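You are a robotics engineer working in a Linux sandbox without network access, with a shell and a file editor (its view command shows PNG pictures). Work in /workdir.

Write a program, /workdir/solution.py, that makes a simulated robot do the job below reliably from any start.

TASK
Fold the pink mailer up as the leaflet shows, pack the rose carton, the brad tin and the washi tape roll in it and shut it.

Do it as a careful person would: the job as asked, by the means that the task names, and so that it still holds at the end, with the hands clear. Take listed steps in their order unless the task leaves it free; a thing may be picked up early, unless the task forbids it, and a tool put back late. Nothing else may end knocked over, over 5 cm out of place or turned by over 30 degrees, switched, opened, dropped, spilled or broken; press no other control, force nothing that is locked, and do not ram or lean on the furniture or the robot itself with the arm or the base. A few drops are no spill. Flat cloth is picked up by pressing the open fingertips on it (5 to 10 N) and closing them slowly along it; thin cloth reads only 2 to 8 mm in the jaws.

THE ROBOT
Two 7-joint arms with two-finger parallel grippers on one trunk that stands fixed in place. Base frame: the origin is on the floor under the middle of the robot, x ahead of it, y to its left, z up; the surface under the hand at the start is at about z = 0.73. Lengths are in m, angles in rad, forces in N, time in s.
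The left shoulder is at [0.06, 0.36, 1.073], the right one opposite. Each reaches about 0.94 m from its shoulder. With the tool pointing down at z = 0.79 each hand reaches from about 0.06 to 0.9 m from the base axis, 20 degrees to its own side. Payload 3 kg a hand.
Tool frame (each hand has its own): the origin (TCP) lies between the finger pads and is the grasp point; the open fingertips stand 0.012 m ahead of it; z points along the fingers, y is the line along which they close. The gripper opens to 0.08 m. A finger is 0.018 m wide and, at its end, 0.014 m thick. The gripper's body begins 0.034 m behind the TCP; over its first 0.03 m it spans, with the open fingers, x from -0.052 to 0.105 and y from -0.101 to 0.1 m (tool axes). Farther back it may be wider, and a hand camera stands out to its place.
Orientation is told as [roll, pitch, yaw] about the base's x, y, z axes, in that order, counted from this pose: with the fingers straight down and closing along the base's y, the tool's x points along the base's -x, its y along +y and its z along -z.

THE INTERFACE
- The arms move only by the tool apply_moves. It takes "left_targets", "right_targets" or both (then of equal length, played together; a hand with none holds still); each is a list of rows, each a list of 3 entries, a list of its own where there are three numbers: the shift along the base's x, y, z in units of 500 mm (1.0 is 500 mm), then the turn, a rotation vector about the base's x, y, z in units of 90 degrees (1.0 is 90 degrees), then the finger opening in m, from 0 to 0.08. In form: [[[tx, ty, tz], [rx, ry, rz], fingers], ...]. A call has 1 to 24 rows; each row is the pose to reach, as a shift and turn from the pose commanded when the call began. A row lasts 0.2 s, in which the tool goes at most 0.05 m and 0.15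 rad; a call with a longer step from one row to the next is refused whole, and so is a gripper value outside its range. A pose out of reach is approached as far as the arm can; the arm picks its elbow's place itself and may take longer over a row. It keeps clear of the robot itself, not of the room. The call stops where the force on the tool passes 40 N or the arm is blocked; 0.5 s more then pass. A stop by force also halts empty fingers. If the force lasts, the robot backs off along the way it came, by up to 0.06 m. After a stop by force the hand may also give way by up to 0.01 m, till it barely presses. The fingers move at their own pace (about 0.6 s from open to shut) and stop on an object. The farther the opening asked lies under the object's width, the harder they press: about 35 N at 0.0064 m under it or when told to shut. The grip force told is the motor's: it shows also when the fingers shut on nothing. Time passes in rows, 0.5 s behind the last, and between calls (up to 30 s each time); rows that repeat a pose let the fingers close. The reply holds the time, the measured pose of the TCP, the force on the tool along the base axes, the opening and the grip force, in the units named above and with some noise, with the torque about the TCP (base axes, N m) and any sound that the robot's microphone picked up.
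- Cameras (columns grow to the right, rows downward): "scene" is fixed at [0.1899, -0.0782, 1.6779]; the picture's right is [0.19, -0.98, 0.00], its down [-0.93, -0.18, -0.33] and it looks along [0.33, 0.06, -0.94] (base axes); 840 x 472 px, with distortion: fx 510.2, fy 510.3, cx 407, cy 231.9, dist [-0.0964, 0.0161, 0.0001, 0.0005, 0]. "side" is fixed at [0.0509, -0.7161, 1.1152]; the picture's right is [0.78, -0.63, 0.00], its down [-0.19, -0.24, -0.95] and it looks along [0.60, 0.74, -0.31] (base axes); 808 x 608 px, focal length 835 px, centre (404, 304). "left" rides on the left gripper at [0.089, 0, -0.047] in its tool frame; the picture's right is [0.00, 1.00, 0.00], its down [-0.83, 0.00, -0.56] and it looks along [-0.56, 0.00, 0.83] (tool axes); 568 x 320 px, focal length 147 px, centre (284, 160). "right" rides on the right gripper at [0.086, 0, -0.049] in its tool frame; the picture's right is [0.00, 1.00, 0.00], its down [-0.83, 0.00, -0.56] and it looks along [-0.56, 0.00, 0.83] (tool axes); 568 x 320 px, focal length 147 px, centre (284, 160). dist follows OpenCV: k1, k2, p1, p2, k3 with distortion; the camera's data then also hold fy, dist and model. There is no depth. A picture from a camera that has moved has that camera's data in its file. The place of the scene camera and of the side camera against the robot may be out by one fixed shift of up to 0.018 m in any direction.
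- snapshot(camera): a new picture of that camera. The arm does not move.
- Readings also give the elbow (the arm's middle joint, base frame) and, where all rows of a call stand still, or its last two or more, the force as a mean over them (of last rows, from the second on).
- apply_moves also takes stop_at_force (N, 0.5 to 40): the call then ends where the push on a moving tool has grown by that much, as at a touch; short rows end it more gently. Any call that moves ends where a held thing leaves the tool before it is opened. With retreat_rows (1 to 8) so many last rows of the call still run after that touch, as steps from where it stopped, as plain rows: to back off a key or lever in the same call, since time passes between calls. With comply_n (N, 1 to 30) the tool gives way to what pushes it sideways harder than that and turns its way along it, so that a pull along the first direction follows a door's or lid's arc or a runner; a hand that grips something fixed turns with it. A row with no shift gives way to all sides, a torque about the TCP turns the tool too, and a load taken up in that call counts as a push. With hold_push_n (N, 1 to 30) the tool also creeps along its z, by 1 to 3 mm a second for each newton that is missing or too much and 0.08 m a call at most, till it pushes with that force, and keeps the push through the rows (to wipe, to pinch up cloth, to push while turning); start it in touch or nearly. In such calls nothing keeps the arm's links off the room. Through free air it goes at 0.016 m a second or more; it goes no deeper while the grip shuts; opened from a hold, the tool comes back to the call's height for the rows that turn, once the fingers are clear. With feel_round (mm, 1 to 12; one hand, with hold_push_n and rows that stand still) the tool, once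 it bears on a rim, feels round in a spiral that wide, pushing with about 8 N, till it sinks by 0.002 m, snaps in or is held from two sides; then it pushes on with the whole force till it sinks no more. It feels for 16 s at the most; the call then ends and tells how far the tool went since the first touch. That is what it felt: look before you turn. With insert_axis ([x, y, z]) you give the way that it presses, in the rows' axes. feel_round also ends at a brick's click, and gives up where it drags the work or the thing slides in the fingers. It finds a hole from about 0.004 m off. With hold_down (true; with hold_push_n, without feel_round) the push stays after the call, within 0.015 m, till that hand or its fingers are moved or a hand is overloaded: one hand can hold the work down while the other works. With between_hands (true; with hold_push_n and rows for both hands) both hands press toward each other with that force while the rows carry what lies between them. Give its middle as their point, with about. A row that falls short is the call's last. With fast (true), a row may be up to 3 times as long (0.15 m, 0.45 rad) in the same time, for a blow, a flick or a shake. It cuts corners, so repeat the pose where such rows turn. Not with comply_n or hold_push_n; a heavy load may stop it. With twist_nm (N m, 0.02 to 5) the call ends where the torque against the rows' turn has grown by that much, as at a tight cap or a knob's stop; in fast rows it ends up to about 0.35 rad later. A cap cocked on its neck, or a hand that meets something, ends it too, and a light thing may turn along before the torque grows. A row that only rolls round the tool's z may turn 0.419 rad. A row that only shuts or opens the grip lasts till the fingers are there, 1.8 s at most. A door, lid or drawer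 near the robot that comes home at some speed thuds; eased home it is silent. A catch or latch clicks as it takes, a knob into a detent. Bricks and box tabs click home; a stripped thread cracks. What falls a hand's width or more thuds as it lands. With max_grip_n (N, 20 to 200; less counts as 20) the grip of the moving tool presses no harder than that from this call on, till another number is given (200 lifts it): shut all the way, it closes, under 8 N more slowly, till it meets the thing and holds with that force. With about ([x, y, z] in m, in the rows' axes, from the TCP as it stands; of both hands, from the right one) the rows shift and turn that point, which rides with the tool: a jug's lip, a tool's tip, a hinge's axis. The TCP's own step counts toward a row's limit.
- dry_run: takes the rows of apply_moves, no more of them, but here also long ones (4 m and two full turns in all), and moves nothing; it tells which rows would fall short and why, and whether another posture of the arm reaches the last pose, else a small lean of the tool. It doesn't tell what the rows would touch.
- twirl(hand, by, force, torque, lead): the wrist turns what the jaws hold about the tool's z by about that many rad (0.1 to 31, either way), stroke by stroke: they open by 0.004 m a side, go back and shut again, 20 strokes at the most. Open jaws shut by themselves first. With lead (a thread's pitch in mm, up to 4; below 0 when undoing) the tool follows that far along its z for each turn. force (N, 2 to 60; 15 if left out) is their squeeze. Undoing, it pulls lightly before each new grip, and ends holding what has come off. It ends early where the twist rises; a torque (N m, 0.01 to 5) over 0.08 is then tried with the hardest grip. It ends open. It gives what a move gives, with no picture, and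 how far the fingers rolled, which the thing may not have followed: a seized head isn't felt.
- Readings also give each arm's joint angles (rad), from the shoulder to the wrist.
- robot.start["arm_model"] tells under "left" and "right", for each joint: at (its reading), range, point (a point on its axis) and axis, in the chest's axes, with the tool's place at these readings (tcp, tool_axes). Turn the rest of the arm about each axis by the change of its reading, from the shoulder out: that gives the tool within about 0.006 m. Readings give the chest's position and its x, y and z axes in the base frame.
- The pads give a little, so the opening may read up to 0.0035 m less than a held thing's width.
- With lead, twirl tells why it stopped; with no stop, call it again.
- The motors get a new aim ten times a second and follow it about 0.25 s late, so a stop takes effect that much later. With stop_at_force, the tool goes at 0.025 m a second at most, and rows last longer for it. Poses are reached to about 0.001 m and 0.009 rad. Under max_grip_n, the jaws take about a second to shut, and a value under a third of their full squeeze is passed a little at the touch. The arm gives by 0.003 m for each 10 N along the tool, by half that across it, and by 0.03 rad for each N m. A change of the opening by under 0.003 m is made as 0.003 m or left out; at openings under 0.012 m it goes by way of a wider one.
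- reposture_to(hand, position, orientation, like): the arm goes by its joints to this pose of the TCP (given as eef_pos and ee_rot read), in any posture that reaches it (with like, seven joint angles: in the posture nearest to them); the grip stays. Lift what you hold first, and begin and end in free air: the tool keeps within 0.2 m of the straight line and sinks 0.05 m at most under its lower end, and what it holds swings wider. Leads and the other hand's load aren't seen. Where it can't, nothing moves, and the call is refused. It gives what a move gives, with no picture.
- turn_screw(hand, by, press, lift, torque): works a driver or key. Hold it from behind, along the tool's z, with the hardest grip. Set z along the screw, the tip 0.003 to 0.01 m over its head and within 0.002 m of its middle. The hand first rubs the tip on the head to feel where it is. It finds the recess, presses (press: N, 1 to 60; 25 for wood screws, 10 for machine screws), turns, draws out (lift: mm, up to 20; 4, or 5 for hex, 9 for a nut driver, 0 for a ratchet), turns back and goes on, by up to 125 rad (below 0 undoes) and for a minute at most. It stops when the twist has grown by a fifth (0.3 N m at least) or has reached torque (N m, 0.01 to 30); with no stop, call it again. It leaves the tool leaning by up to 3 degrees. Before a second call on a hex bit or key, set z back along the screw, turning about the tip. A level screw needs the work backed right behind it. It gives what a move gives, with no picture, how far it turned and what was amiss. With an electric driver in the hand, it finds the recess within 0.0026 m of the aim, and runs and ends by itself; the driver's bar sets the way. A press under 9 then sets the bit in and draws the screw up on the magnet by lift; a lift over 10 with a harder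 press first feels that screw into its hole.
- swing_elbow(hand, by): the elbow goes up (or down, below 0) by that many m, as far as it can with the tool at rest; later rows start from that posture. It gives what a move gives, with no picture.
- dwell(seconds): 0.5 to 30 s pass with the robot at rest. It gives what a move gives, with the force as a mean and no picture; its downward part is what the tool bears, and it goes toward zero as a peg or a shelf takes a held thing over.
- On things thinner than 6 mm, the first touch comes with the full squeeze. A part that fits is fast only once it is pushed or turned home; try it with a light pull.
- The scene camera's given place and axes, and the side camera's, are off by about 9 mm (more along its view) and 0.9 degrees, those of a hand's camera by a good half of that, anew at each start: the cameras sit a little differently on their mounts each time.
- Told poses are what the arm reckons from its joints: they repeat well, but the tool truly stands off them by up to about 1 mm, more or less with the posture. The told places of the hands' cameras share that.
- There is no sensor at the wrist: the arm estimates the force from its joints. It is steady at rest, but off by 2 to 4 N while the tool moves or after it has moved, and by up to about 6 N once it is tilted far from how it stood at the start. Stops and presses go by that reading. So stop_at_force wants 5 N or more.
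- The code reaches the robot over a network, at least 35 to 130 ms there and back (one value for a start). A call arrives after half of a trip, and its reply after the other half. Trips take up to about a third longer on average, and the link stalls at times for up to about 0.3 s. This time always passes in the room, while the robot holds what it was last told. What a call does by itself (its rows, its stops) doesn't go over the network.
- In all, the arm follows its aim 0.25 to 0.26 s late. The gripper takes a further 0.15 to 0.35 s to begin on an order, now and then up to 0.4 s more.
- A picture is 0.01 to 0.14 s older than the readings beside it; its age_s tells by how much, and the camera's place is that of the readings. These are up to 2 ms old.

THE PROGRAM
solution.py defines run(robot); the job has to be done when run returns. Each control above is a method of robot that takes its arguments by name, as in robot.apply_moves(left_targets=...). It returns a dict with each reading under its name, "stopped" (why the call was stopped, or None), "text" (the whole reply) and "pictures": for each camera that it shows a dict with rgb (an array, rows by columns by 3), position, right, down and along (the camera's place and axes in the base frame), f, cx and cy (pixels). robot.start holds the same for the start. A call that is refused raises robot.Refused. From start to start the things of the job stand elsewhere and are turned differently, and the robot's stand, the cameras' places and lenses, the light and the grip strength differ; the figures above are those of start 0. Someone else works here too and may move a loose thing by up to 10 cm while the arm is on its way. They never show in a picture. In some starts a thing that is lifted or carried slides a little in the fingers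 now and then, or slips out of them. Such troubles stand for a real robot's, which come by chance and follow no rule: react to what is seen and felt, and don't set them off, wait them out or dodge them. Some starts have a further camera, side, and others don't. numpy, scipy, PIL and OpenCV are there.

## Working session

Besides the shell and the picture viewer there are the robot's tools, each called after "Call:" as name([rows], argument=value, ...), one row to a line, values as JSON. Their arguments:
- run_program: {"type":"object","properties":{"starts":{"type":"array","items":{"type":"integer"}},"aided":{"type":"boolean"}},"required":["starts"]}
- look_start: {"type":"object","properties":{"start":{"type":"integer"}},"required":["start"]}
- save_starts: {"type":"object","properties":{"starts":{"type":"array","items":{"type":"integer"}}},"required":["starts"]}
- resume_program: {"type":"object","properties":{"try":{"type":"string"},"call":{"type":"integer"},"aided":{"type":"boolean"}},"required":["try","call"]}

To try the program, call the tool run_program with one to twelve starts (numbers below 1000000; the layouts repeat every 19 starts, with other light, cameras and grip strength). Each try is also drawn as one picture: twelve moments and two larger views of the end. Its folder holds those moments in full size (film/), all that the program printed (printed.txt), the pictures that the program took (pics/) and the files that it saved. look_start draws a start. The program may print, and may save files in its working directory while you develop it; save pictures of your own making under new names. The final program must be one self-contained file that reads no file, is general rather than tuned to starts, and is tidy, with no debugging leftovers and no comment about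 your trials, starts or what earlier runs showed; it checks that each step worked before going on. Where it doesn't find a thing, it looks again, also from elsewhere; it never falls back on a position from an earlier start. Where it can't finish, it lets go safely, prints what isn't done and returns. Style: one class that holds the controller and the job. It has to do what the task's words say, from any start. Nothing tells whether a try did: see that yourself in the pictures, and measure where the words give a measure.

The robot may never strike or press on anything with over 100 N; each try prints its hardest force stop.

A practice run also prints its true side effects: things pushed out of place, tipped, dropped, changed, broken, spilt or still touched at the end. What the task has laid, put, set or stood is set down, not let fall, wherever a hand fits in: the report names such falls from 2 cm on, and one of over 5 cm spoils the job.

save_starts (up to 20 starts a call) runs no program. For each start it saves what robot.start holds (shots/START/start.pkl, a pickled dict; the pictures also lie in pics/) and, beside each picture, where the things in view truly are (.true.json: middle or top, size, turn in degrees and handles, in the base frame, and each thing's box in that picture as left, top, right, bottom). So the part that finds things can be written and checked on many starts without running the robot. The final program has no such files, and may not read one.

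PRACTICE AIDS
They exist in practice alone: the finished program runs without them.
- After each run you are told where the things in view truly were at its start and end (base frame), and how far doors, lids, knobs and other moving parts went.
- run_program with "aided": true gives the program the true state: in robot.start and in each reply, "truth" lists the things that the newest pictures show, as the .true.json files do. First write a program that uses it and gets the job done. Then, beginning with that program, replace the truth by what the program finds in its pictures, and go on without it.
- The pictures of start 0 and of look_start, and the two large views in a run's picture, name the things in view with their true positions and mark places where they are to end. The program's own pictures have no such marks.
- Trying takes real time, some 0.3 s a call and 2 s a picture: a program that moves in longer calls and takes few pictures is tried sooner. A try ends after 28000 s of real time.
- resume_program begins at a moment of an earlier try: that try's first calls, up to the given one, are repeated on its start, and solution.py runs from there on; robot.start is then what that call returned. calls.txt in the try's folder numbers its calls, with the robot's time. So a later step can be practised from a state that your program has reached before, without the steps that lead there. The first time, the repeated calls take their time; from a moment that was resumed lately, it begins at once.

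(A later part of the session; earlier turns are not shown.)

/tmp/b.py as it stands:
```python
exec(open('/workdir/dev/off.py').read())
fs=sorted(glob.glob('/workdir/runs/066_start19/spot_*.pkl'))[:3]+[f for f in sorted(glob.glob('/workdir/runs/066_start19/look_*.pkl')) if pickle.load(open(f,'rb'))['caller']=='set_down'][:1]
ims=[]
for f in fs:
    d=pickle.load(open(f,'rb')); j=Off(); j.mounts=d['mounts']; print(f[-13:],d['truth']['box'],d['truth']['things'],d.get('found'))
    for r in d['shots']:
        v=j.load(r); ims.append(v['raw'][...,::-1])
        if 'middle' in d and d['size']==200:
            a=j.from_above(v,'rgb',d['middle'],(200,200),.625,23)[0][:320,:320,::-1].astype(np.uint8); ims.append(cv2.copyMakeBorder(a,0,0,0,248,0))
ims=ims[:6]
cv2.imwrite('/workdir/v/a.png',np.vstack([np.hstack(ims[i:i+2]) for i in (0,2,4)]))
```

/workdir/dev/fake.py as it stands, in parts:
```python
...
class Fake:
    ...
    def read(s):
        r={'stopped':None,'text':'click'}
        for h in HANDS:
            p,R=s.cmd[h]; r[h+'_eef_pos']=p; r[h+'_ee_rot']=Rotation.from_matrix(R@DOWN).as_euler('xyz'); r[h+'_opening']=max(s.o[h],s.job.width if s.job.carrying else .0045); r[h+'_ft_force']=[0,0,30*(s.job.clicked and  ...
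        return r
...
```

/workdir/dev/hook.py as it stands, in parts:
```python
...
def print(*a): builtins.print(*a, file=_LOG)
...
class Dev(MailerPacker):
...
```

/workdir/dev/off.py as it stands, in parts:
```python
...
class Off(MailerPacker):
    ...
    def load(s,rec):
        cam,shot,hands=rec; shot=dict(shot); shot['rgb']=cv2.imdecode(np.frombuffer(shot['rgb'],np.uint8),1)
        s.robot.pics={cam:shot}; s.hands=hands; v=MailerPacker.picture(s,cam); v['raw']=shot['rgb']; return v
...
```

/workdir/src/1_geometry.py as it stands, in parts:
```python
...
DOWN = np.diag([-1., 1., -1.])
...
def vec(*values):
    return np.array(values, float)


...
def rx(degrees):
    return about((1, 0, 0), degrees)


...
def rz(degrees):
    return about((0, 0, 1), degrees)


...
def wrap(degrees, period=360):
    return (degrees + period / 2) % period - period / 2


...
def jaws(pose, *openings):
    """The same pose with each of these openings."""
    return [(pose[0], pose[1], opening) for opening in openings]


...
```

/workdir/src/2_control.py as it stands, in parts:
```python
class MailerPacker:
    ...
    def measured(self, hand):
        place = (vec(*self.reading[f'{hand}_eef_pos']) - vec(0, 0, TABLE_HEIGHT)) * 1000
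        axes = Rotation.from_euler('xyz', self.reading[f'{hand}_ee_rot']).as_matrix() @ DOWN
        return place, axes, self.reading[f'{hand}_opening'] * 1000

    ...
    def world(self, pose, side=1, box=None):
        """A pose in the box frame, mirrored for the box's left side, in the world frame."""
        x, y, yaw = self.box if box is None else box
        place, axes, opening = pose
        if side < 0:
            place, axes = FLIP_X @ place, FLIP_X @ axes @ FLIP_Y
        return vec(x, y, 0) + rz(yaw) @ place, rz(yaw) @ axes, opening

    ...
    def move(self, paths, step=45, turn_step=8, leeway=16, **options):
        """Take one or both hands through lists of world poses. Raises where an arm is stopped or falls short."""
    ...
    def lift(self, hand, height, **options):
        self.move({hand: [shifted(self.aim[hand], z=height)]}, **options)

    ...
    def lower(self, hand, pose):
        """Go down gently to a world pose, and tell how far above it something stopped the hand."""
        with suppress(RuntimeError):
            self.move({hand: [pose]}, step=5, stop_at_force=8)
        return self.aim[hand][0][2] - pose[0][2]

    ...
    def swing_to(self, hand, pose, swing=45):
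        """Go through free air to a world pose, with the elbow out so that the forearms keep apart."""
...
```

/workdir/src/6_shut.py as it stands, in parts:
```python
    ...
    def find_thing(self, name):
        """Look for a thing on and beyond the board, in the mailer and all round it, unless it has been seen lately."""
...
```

```bash
cd /workdir && python3 - <<'E'
import glob,pickle,collections
R=collections.defaultdict(list)
for d in sorted(glob.glob('runs/0[67]*_*')+glob.glob('runs/080*')):
    try: L=open(d+'/log.txt').read().split('\n')
    except: continue
    what=None
    for l in L:
        if l.startswith('=='): what=l.split(' ',3)[-1]
        if ' set_down ' in l and l.strip().startswith('#') and 'q=' in l:
            n=int(l.split()[0][1:])
            try: r=pickle.load(open('%s/look_%04d.pkl'%(d,n),'rb'))
            except Exception as e: continue
            R[what].append((round(r['shots'][0][2]['left'][2],1),d[5:]))
for k,v in R.items(): v.sort(); print(k,len(v),v[:12],v[-2:])
E
```

```text
pack the rose carton 95 [(37.0, '080_start176'), (37.6, '073_start121'), (38.1, '070_start53'), (38.2, '068_start24'), (38.2, '072_start127'), (38.2, '078_start109'), (38.3, '066_start21'), (38.3, '072_start129'), (38.3, '072_start131'), (38.4, '068_start34'), (38.4, '070_start58'), (38.4, '072_start123')] [(39.3, '080_start167'), (39.9, '072_start135')]
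pack the brad tin 92 [(42.7, '068_start33'), (42.8, '068_start32'), (42.8, '068_start45'), (42.8, '070_start40'), (42.8, '070_start50'), (42.8, '070_start53'), (42.8, '070_start55'), (42.8, '070_start64'), (42.8, '071_start103'), (42.8, '071_start115'), (42.8, '071_start116'), (42.8, '072_start127')] [(43.3, '070_start46'), (43.3, '072_start137')]
pack the washi tape roll 91 [(41.9, '080_start156'), (42.0, '077_start171'), (42.0, '078_start112'), (42.0, '080_start178'), (42.1, '070_start42'), (42.1, '070_start64'), (42.1, '072_start131'), (42.1, '072_start133'), (42.1, '073_start132'), (42.1, '073_start137'), (42.1, '077_start169'), (42.2, '068_start32')] [(43.4, '080_start176'), (43.4, '080_start177')]
```

```bash
cd /workdir && cat > dev/x_grip.py <<'E'
def _work(s):
    name='rose carton'; s.set_out=lambda: True
    blank=s.box.copy(); s.box=vec(465,-600,-90)
    s.find_thing(name); p=s.things.pop(name)
    for end in (0,1):
        yaw=-90+wrap(p[2]+90*(1-end)+90+53,180)-53; size=54 if end else 40
        frame=vec(*p[:2],yaw)
        def by(x,h,o): return s.world((vec(x,-8*(1-end),h),rx(8)@rz(90)@DOWN,o),box=frame)
        s.swing_to('left',by(0,110,size+18),25); s.move({'left':[by(0,50,size+18)]},step=20)
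        if s.lower('left',by(0,p[3]+23.5,size+18))>3: print('blocked'); s.lift('left',80); continue
        print('== end',end,'#%d'%s.robot.n); out=[]
        for under in (2,2,3,3,3,3,4,4,4):
            s.move({'left':[by(0,p[3]+23.5,size-under)]*2},max_grip_n=20)
            o='%d:%.1f/%.0f'%(under,s.measured('left')[2],s.reading['left_grasp_force'])
            s.move({'left':[by(0,p[3]+35,size-under)]*2,})
            s.move({'left':[by(0,p[3]+23.7,size-under)]*2,},step=4)
            out.append(o+'>%.1f/%.0f'%(s.measured('left')[2],s.reading['left_grasp_force']))
            s.move({'left':[by(0,p[3]+23.5,size+18)]*3},max_grip_n=200)
        print(*out); s.lift('left',90)
        s.move({'left':jaws(s.aim['left'],size-3)*2},max_grip_n=20); print('empty %.1f/%.1f'%(s.measured('left')[2],s.reading['left_grasp_force']))
    print('end')
Dev.work=_work
E
python3 dev/b.py aided extra=dev/x_grip.py
```

```text
(no output)
```

Call:
run_program(starts=[176,121,195,135], aided=true)

```text
start 176: the program ran to its end; ended at 140 s after 107 calls; force stops 0; side effects: none; picture: runs/083_start176/film.png
truly, at the start (base frame, m): pink mailer middle [0.463, -0.127, 0.731], turned -36.0 degrees; rose carton middle [0.62, 0.23, 0.746], turned -84.0 degrees; pink mailer inside top [0.465, -0.124, 0.733], turned -36.0 degrees; brad tin middle [0.53, 0.23, 0.746], turned -90.0 degrees; washi tape roll middle [0.44, 0.231, 0.746], turned -90.0 degrees; small project board middle [0.53, 0.23, 0.733], turned -90.0 degrees; pink mailer right outer wall middle [0.552, -0.192, 0.731], turned to -0.0 degrees (shut 90.0, open 0.0); pink mailer back wall middle [0.509, -0.064, 0.731], turned to -0.0 degrees (shut 90.0, open 0.0); pink mailer front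 wall middle [0.417, -0.19, 0.731], turned to 0.0 degrees (shut 90.0, open 0.0); pink mailer right wall top middle [0.576, -0.21, 0.731], turned to -0.0 degrees (shut 90.0, open 0.0); pink mailer right back ear middle [0.591, -0.126, 0.731], turned to 0.0 degrees (shut 90.0, open 0.0); pink mailer right front ear middle [0.5, -0.249, 0.731], turned to -0.0 degrees (shut 90.0, open 0.0); pink mailer right inner wall middle [0.599, -0.227, 0.731], turned to -0.0 degrees (shut 90.0, open 0.0); pink mailer left outer wall middle [0.374, -0.062, 0.731], turned to -0.0 degrees (shut 90.0, open 0.0); pink mailer lid middle [0.554, -0.002, 0.731], turned to -0.0 degrees (shut 90.0, open 0.0); pink mailer right lid wing middle [0.628, -0.056, 0.731], turned to 0.0 degrees (shut 90.0, open 0.0)
truly, at the end (base frame, m): pink mailer middle [0.463, -0.127, 0.731], turned -36.0 degrees; rose carton middle [0.62, 0.228, 0.746], turned -85.0 degrees; pink mailer inside top [0.465, -0.124, 0.733], turned -36.0 degrees; brad tin middle [0.53, 0.23, 0.746], turned -90.0 degrees; washi tape roll middle [0.44, 0.231, 0.746], turned -90.0 degrees; small project board middle [0.53, 0.23, 0.733], turned -90.0 degrees; pink mailer tuck flap middle [0.597, 0.056, 0.731], turned to -0.0 degrees (shut 90.0, open 0.0); pink mailer right front ear middle [0.5, -0.249, 0.731], turned to -0.0 degrees (shut 90.0, open 0.0); pink mailer right wall top middle [0.576, -0.21, 0.731], turned to -0.0 degrees (shut 90.0, open 0.0); pink mailer right outer wall middle [0.552, -0.192, 0.731], turned to -0.0 degrees (shut 90.0, open 0.0); pink mailer right inner wall middle [0.599, -0.227, 0.731], turned to -0.0 degrees (shut 90.0, open 0.0); pink mailer right back ear middle [0.591, -0.126, 0.731], turned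 to 0.0 degrees (shut 90.0, open 0.0); pink mailer left lid wing middle [0.481, 0.052, 0.731], turned to 0.0 degrees (shut 90.0, open 0.0); pink mailer front wall middle [0.417, -0.19, 0.731], turned to 0.0 degrees (shut 90.0, open 0.0); pink mailer lid middle [0.554, -0.002, 0.731], turned to -0.0 degrees (shut 90.0, open 0.0); pink mailer back wall middle [0.509, -0.064, 0.731], turned to -0.0 degrees (shut 90.0, open 0.0)
truly, parts that move: pink mailer right outer wall turns from 90 (shut) to 0 (open) degrees: -0 at the start, -0 to -0 on the way, -0 at the end; pink mailer back wall turns from 90 (shut) to 0 (open) degrees: -0 at the start, -0 to -0 on the way, -0 at the end; pink mailer front wall turns from 90 (shut) to 0 (open) degrees: 0 at the start, 0 to 0 on the way, 0 at the end; pink mailer right wall top turns from 90 (shut) to 0 (open) degrees: -0 at the start, -0 to -0 on the way, -0 at the end; pink mailer right back ear turns from 90 (shut) to 0 (open) degrees: 0 at the start, 0 to 0 on the way, 0 at the end; pink mailer right front ear turns from 90 (shut) to 0 (open) degrees: -0 at the start, -0 to -0 on the way, -0 at the end; pink mailer right inner wall turns from 90 (shut) to 0 (open) degrees: -0 at the start, -0 to -0 on the way, -0 at the end; pink mailer left outer wall turns from 90 (shut) to 0 (open) degrees: -0 at the start, -0 to -0 on the way, -0 at the end
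The mailer is folded, packed and shut.

start 121: the program ran to its end; ended at 157 s after 108 calls; force stops 0; side effects: swap roses broken; picture: runs/083_start121/film.png
truly, at the start (base frame, m): pink mailer middle [0.542, -0.197, 0.731], turned -74.0 degrees; rose carton middle [0.576, 0.264, 0.746], turned 51.0 degrees; pink mailer inside top [0.545, -0.196, 0.733], turned -74.0 degrees; brad tin middle [0.64, 0.201, 0.746], turned 45.0 degrees; washi tape roll middle [0.704, 0.137, 0.746], turned 45.0 degrees; small project board middle [0.64, 0.201, 0.733], turned 45.0 degrees; pink mailer back wall middle [0.617, -0.175, 0.731], turned to -0.0 degrees (shut 90.0, open 0.0); pink mailer front wall middle [0.467, -0.219, 0.731], turned to 0.0 degrees (shut 90.0, open 0.0); pink mailer left outer wall middle [0.511, -0.091, 0.731], turned to -0.0 degrees (shut 90.0, open 0.0); pink mailer left back ear middle [0.587, -0.078, 0.731], turned to 0.0 degrees (shut 90.0, open 0.0); pink mailer right outer wall middle [0.572, -0.303, 0.731], turned to -0.0 degrees (shut 90.0, open 0.0); pink mailer right back ear middle [0.644, -0.274, 0.731], turned to 0.0 degrees (shut 90.0, open 0.0); pink mailer left front ear middle [0.44, -0.12, 0.731], turned to -0.0 degrees (shut 90.0, open 0.0); pink mailer left wall top middle [0.503, -0.063, 0.731], turned to -0.0 degrees (shut 90.0, open 0.0); pink mailer lid middle [0.69, -0.154, 0.731], turned to -0.0 degrees (shut 90.0, open 0.0); pink mailer right front ear middle [0.496, -0.317, 0.731], turned to -0.0 degrees (shut 90.0, open 0.0)
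truly, at the end (base frame, m): pink mailer middle [0.542, -0.197, 0.731], turned -74.0 degrees; rose carton middle [0.576, 0.263, 0.746], turned 50.0 degrees; pink mailer inside top [0.545, -0.196, 0.733], turned -74.0 degrees; brad tin middle [0.64, 0.201, 0.746], turned 45.0 degrees; washi tape roll middle [0.704, 0.137, 0.746], turned 45.0 degrees; small project board middle [0.64, 0.201, 0.733], turned 45.0 degrees; pink mailer right inner wall middle [0.588, -0.359, 0.731], turned to -0.0 degrees (shut 90.0, open 0.0); pink mailer right wall top middle [0.58, -0.331, 0.731], turned to -0.0 degrees (shut 90.0, open 0.0); pink mailer right outer wall middle [0.572, -0.303, 0.731], turned to -0.0 degrees (shut 90.0, open 0.0); pink mailer right front ear middle [0.496, -0.317, 0.731], turned to -0.0 degrees (shut 90.0, open 0.0); pink mailer right back ear middle [0.644, -0.274, 0.731], turned to 0.0 degrees (shut 90.0, open 0.0); pink mailer right lid wing middle [0.716, -0.242, 0.731], turned to 0.0 degrees (shut 90.0, open 0.0); pink mailer front wall middle [0.467, -0.219, 0.731], turned to 0.0 degrees (shut 90.0, open 0.0); pink mailer back wall middle [0.617, -0.175, 0.731], turned to -0.0 degrees (shut 90.0, open 0.0); pink mailer lid middle [0.69, -0.154, 0.731], turned to -0.0 degrees (shut 90.0, open 0.0); pink mailer left inner wall middle [0.495, -0.035, 0.731], turned to -0.0 degrees (shut 90.0, open 0.0)
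truly, parts that move: pink mailer back wall turns from 90 (shut) to 0 (open) degrees: -0 at the start, -0 to -0 on the way, -0 at the end; pink mailer front wall turns from 90 (shut) to 0 (open) degrees: 0 at the start, 0 to 0 on the way, 0 at the end; pink mailer left outer wall turns from 90 (shut) to 0 (open) degrees: -0 at the start, -0 to -0 on the way, -0 at the end; pink mailer left back ear turns from 90 (shut) to 0 (open) degrees: 0 at the start, 0 to 0 on the way, 0 at the end; pink mailer right outer wall turns from 90 (shut) to 0 (open) degrees: -0 at the start, -0 to -0 on the way, -0 at the end; pink mailer right back ear turns from 90 (shut) to 0 (open) degrees: 0 at the start, 0 to 0 on the way, 0 at the end; pink mailer left front ear turns from 90 (shut) to 0 (open) degrees: -0 at the start, -0 to -0 on the way, -0 at the end; pink mailer left wall top turns from 90 (shut) to 0 (open) degrees: -0 at the start, -0 to -0 on the way, -0 at the end
The mailer is folded, packed and shut.

start 195: the program ran to its end; ended at 143 s after 107 calls; force stops 0; side effects: none; picture: runs/083_start195/film.png
truly, at the start (base frame, m): pink mailer middle [0.463, -0.127, 0.731], turned -36.0 degrees; rose carton middle [0.62, 0.23, 0.746], turned -84.0 degrees; pink mailer inside top [0.465, -0.124, 0.733], turned -36.0 degrees; brad tin middle [0.53, 0.23, 0.746], turned -90.0 degrees; washi tape roll middle [0.44, 0.231, 0.746], turned -90.0 degrees; small project board middle [0.53, 0.23, 0.733], turned -90.0 degrees; pink mailer right back ear middle [0.591, -0.126, 0.731], turned to 0.0 degrees (shut 90.0, open 0.0); pink mailer right lid wing middle [0.628, -0.056, 0.731], turned to 0.0 degrees (shut 90.0, open 0.0); pink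 mailer right outer wall middle [0.552, -0.192, 0.731], turned to -0.0 degrees (shut 90.0, open 0.0); pink mailer right wall top middle [0.576, -0.21, 0.731], turned to -0.0 degrees (shut 90.0, open 0.0); pink mailer right inner wall middle [0.599, -0.227, 0.731], turned to -0.0 degrees (shut 90.0, open 0.0); pink mailer back wall middle [0.509, -0.064, 0.731], turned to -0.0 degrees (shut 90.0, open 0.0); pink mailer lid middle [0.554, -0.002, 0.731], turned to -0.0 degrees (shut 90.0, open 0.0); pink mailer right front ear middle [0.5, -0.249, 0.731], turned to -0.0 degrees (shut 90.0, open 0.0); mailer leaflet middle [0.886, -0.086, 0.863], turned -90.0 degrees; pink mailer tuck flap middle [0.597, 0.056, 0.731], turned to -0.0 degrees (shut 90.0, open 0.0)
truly, at the end (base frame, m): pink mailer middle [0.463, -0.127, 0.731], turned -36.0 degrees; rose carton middle [0.619, 0.228, 0.746], turned -85.0 degrees; pink mailer inside top [0.465, -0.124, 0.733], turned -36.0 degrees; brad tin middle [0.53, 0.23, 0.746], turned -90.0 degrees; washi tape roll middle [0.44, 0.231, 0.746], turned -90.0 degrees; small project board middle [0.53, 0.23, 0.733], turned -90.0 degrees; pink mailer tuck flap middle [0.597, 0.056, 0.731], turned to -0.0 degrees (shut 90.0, open 0.0); pink mailer right front ear middle [0.5, -0.249, 0.731], turned to -0.0 degrees (shut 90.0, open 0.0); pink mailer right wall top middle [0.576, -0.21, 0.731], turned to -0.0 degrees (shut 90.0, open 0.0); pink mailer right outer wall middle [0.552, -0.192, 0.731], turned to -0.0 degrees (shut 90.0, open 0.0); pink mailer right inner wall middle [0.599, -0.227, 0.731], turned to -0.0 degrees (shut 90.0, open 0.0); pink mailer right back ear middle [0.591, -0.126, 0.731], turned to 0.0 degrees (shut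 90.0, open 0.0); pink mailer left lid wing middle [0.481, 0.052, 0.731], turned to 0.0 degrees (shut 90.0, open 0.0); pink mailer front wall middle [0.417, -0.19, 0.731], turned to 0.0 degrees (shut 90.0, open 0.0); pink mailer lid middle [0.554, -0.002, 0.731], turned to -0.0 degrees (shut 90.0, open 0.0); pink mailer back wall middle [0.509, -0.064, 0.731], turned to -0.0 degrees (shut 90.0, open 0.0)
truly, parts that move: pink mailer right back ear turns from 90 (shut) to 0 (open) degrees: 0 at the start, 0 to 0 on the way, 0 at the end; pink mailer right lid wing turns from 90 (shut) to 0 (open) degrees: 0 at the start, 0 to 0 on the way, 0 at the end; pink mailer right outer wall turns from 90 (shut) to 0 (open) degrees: -0 at the start, -0 to -0 on the way, -0 at the end; pink mailer right wall top turns from 90 (shut) to 0 (open) degrees: -0 at the start, -0 to -0 on the way, -0 at the end; pink mailer right inner wall turns from 90 (shut) to 0 (open) degrees: -0 at the start, -0 to -0 on the way, -0 at the end; pink mailer back wall turns from 90 (shut) to 0 (open) degrees: -0 at the start, -0 to -0 on the way, -0 at the end; pink mailer lid turns from 90 (shut) to 0 (open) degrees: -0 at the start, -0 to -0 on the way, -0 at the end; pink mailer right front ear turns from 90 (shut) to 0 (open) degrees: -0 at the start, -0 to -0 on the way, -0 at the end
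The mailer is folded, packed and shut.

start 135: the program ran to its end; ended at 163 s after 107 calls; force stops 0; side effects: none; picture: runs/083_start135/film.png
truly, at the start (base frame, m): pink mailer middle [0.393, -0.012, 0.731], turned -97.0 degrees; rose carton middle [0.567, 0.254, 0.746], turned -95.0 degrees; pink mailer inside top [0.397, -0.012, 0.733], turned -97.0 degrees; brad tin middle [0.479, 0.271, 0.746], turned -101.0 degrees; washi tape roll middle [0.39, 0.288, 0.746], turned -101.0 degrees; small project board middle [0.479, 0.271, 0.733], turned -101.0 degrees; mailer leaflet middle [0.778, 0.091, 0.863], turned -95.0 degrees; pink mailer tuck flap middle [0.618, -0.04, 0.731], turned to -0.0 degrees (shut 90.0, open 0.0); pink mailer lid middle [0.546, -0.031, 0.731], turned to -0.0 degrees (shut 90.0, open 0.0); pink mailer left lid wing middle [0.558, 0.059, 0.731], turned to 0.0 degrees (shut 90.0, open 0.0); pink mailer left inner wall middle [0.414, 0.156, 0.731], turned to -0.0 degrees (shut 90.0, open 0.0); pink mailer right lid wing middle [0.535, -0.122, 0.731], turned to 0.0 degrees (shut 90.0, open 0.0); pink mailer back wall middle [0.47, -0.022, 0.731], turned to -0.0 degrees (shut 90.0, open 0.0); pink mailer left wall top middle [0.41, 0.127, 0.731], turned to -0.0 degrees (shut 90.0, open 0.0); pink mailer left back ear middle [0.481, 0.08, 0.731], turned to 0.0 degrees (shut 90.0, open 0.0); pink mailer right back ear middle [0.456, -0.123, 0.731], turned to 0.0 degrees (shut 90.0, open 0.0)
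truly, at the end (base frame, m): pink mailer middle [0.393, -0.012, 0.731], turned -97.0 degrees; rose carton middle [0.567, 0.253, 0.746], turned -95.0 degrees; pink mailer inside top [0.397, -0.012, 0.733], turned -97.0 degrees; brad tin middle [0.479, 0.271, 0.746], turned -101.0 degrees; washi tape roll middle [0.39, 0.288, 0.746], turned -101.0 degrees; small project board middle [0.479, 0.271, 0.733], turned -101.0 degrees; pink mailer left inner wall middle [0.414, 0.156, 0.731], turned to -0.0 degrees (shut 90.0, open 0.0); pink mailer right back ear middle [0.456, -0.123, 0.731], turned to 0.0 degrees (shut 90.0, open 0.0); pink mailer left back ear middle [0.481, 0.08, 0.731], turned to 0.0 degrees (shut 90.0, open 0.0); pink mailer right lid wing middle [0.535, -0.122, 0.731], turned to 0.0 degrees (shut 90.0, open 0.0); pink mailer left lid wing middle [0.558, 0.059, 0.731], turned to 0.0 degrees (shut 90.0, open 0.0); pink mailer left wall top middle [0.41, 0.127, 0.731], turned to -0.0 degrees (shut 90.0, open 0.0); pink mailer right wall top middle [0.375, -0.151, 0.731], turned to -0.0 degrees (shut 90.0, open 0.0); pink mailer right outer wall middle [0.379, -0.121, 0.731], turned to -0.0 degrees (shut 90.0, open 0.0); pink mailer right inner wall middle [0.371, -0.179, 0.731], turned to -0.0 degrees (shut 90.0, open 0.0); pink mailer left outer wall middle [0.406, 0.097, 0.731], turned to -0.0 degrees (shut 90.0, open 0.0)
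truly, parts that move: pink mailer tuck flap turns from 90 (shut) to 0 (open) degrees: -0 at the start, -0 to -0 on the way, -0 at the end; pink mailer lid turns from 90 (shut) to 0 (open) degrees: -0 at the start, -0 to -0 on the way, -0 at the end; pink mailer left lid wing turns from 90 (shut) to 0 (open) degrees: 0 at the start, 0 to 0 on the way, 0 at the end; pink mailer left inner wall turns from 90 (shut) to 0 (open) degrees: -0 at the start, -0 to -0 on the way, -0 at the end; pink mailer right lid wing turns from 90 (shut) to 0 (open) degrees: 0 at the start, 0 to 0 on the way, 0 at the end; pink mailer back wall turns from 90 (shut) to 0 (open) degrees: -0 at the start, -0 to -0 on the way, -0 at the end; pink mailer left wall top turns from 90 (shut) to 0 (open) degrees: -0 at the start, -0 to -0 on the way, -0 at the end; pink mailer left back ear turns from 90 (shut) to 0 (open) degrees: 0 at the start, 0 to 0 on the way, 0 at the end
The mailer is folded, packed and shut.
```

```bash
cd /workdir && ls runs | tail -5 && ls runs/083_* && for d in runs/083_*; do echo == $d; grep -v '^\s*$' $d/log.txt | cut -c1-200 | tail -40; done
```

```text
082_start195
083_start121
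083_start135
083_start176
083_start195
runs/083_start121:
calls.txt
film
film.png
find_0018.pkl
log.txt
pics
printed.txt
solution.py
spot_0023.pkl

runs/083_start135:
calls.txt
film
film.png
find_0018.pkl
log.txt
pics
printed.txt
solution.py
spot_0023.pkl

runs/083_start176:
calls.txt
film
film.png
find_0018.pkl
log.txt
pics
printed.txt
solution.py
spot_0023.pkl

runs/083_start195:
calls.txt
film
film.png
find_0018.pkl
log.txt
pics
printed.txt
solution.py
spot_0023.pkl
== runs/083_start121
found [ 540.8 -197.2  -74. ] q=0.97 1s [ 542. -197.  -74.] {'left': [3.6, 1.6, 1.0, 0.2, -0.3, 0.3], 'right': [-0.6, -1.4, 6.2, 0.2, -0.2, -0.0], 'scene': [1.5, 0.7, 26.5, 1.0, -0.4, -0.2]} [626.6 189
  #23 spot 400 roll err[-1.5, 0.1, -0.0, 0.2] carton err[-0.7, -0.2, -1.0, 0.2] tin err[-0.8, -0.5, -0.0, 0.2]
== end 0 #27
2:39.5/7>39.5/6 2:39.5/6>39.5/6 3:39.1/10>39.1/10 3:39.1/9>39.1/9 3:39.1/10>39.1/10 3:39.1/10>39.1/9 4:38.8/16>38.8/17 4:38.8/14>38.8/14 4:38.8/14>38.8/14
empty 36.9/0.0
== end 1 #69
   #74 STOP stopped in row 2 (left hand): the held thing left the tool; the commanded pose is now the measured one [<module>:75 _work:1812]
   #74 heard: crack
2:53.2/5>53.2/6 2:51.7/0>51.7/0 3:50.9/0>50.9/0 3:50.9/0>50.9/0 3:50.9/0>50.9/0 3:50.9/0>50.9/0 4:49.0/1>49.0/1 4:49.0/0>49.0/0 4:49.0/0>49.0/0
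empty 52.1/0.1
end
The mailer is folded, packed and shut.
== runs/083_start135
found [392.  -11.6 -97.3] q=0.97 1s [393. -12. -97.] {'left': [-0.4, -0.2, -0.7, 0.1, 0.1, -0.4], 'right': [-1.3, 0.5, 12.7, -0.1, 0.0, -0.2], 'scene': [4.6, -5.7, 19.9, -0.2, -0.5, -0.7]} [476.8 262.
  #23 spot 400 roll err[0.5, 0.2, -0.0, 0.2] carton err[0.0, -0.6, 0.0, 0.2] tin err[-0.1, -0.2, -0.0, 0.2]
== end 0 #27
2:39.4/6>39.4/6 2:39.1/8>39.1/8 3:39.0/10>39.0/10 3:39.0/10>39.0/10 3:39.0/10>39.0/10 3:39.0/10>39.0/10 4:38.5/16>38.5/16 4:38.5/16>38.5/16 4:38.5/16>38.5/16
empty 37.9/0.1
== end 1 #69
2:53.2/5>53.2/6 2:53.2/6>53.2/6 3:52.9/9>52.9/9 3:52.8/9>52.8/9 3:52.8/10>52.8/9 3:52.6/11>52.6/11 4:52.4/15>52.4/15 4:52.4/15>52.4/14 4:52.4/15>52.4/15
empty 52.4/0.1
end
The mailer is folded, packed and shut.
== runs/083_start176
found [ 463.2 -127.1  -36.2] q=0.96 1s [ 463. -127.  -36.] {'left': [3.0, 3.3, 3.9, 0.2, 0.2, 0.3], 'right': [0.6, -0.4, 6.1, -0.4, -0.5, -0.0], 'scene': [0.7, 3.3, 9.4, 0.2, -0.1, 0.6]} [533.3 220.1]
  #23 spot 400 roll err[0.1, -0.9, -0.0, 0.2] carton err[0.1, -1.4, -1.0, 0.2] tin err[-0.2, -0.4, -0.0, 0.2]
== end 0 #27
2:39.5/4>39.5/4 2:39.5/4>39.5/4 3:39.2/8>39.2/8 3:39.2/8>39.2/8 3:39.2/8>39.2/8 3:39.2/6>39.2/6 4:38.9/9>38.9/9 4:38.9/10>38.9/10 4:38.9/10>38.9/10
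empty 37.0/0.1
== end 1 #69
2:53.5/3>53.5/4 2:53.5/4>53.5/4 3:52.9/8>52.9/7 3:53.2/5>53.2/6 3:52.9/7>52.9/8 3:53.2/6>53.2/6 4:52.9/9>52.9/10 4:52.9/10>52.9/9 4:52.9/10>52.9/10
empty 50.7/0.0
end
The mailer is folded, packed and shut.
== runs/083_start195
found [ 462.8 -127.   -36.5] q=0.94 1s [ 463. -127.  -36.] {'left': [1.1, 3.3, -4.1, -0.4, 0.2, -0.2], 'right': [0.8, 3.0, -6.0, 0.1, -0.4, -0.5], 'scene': [5.3, -0.1, 14.7, 0.5, -1.1, 0.1]} [536.4 22
  #23 spot 400 roll err[-0.3, 0.0, -0.0, 0.2] carton err[-0.5, -1.2, -1.0, 0.2] tin err[-0.2, 0.1, -0.0, 0.2]
== end 0 #27
2:39.7/4>39.7/4 2:39.7/4>39.7/4 3:39.4/6>39.4/6 3:39.4/6>39.4/6 3:39.4/6>39.4/6 3:39.4/6>39.4/6 4:39.4/8>39.4/8 4:39.4/9>39.4/8 4:39.4/8>39.4/8
empty 37.4/0.1
== end 1 #69
2:53.8/3>53.8/3 2:53.8/4>53.8/4 3:53.4/6>53.4/6 3:53.4/6>53.4/5 3:53.4/5>53.4/6 3:53.4/6>53.4/6 4:53.1/8>53.1/8 4:53.1/8>53.1/8 4:53.1/8>53.1/8
empty 51.2/0.0
end
The mailer is folded, packed and shut.
```

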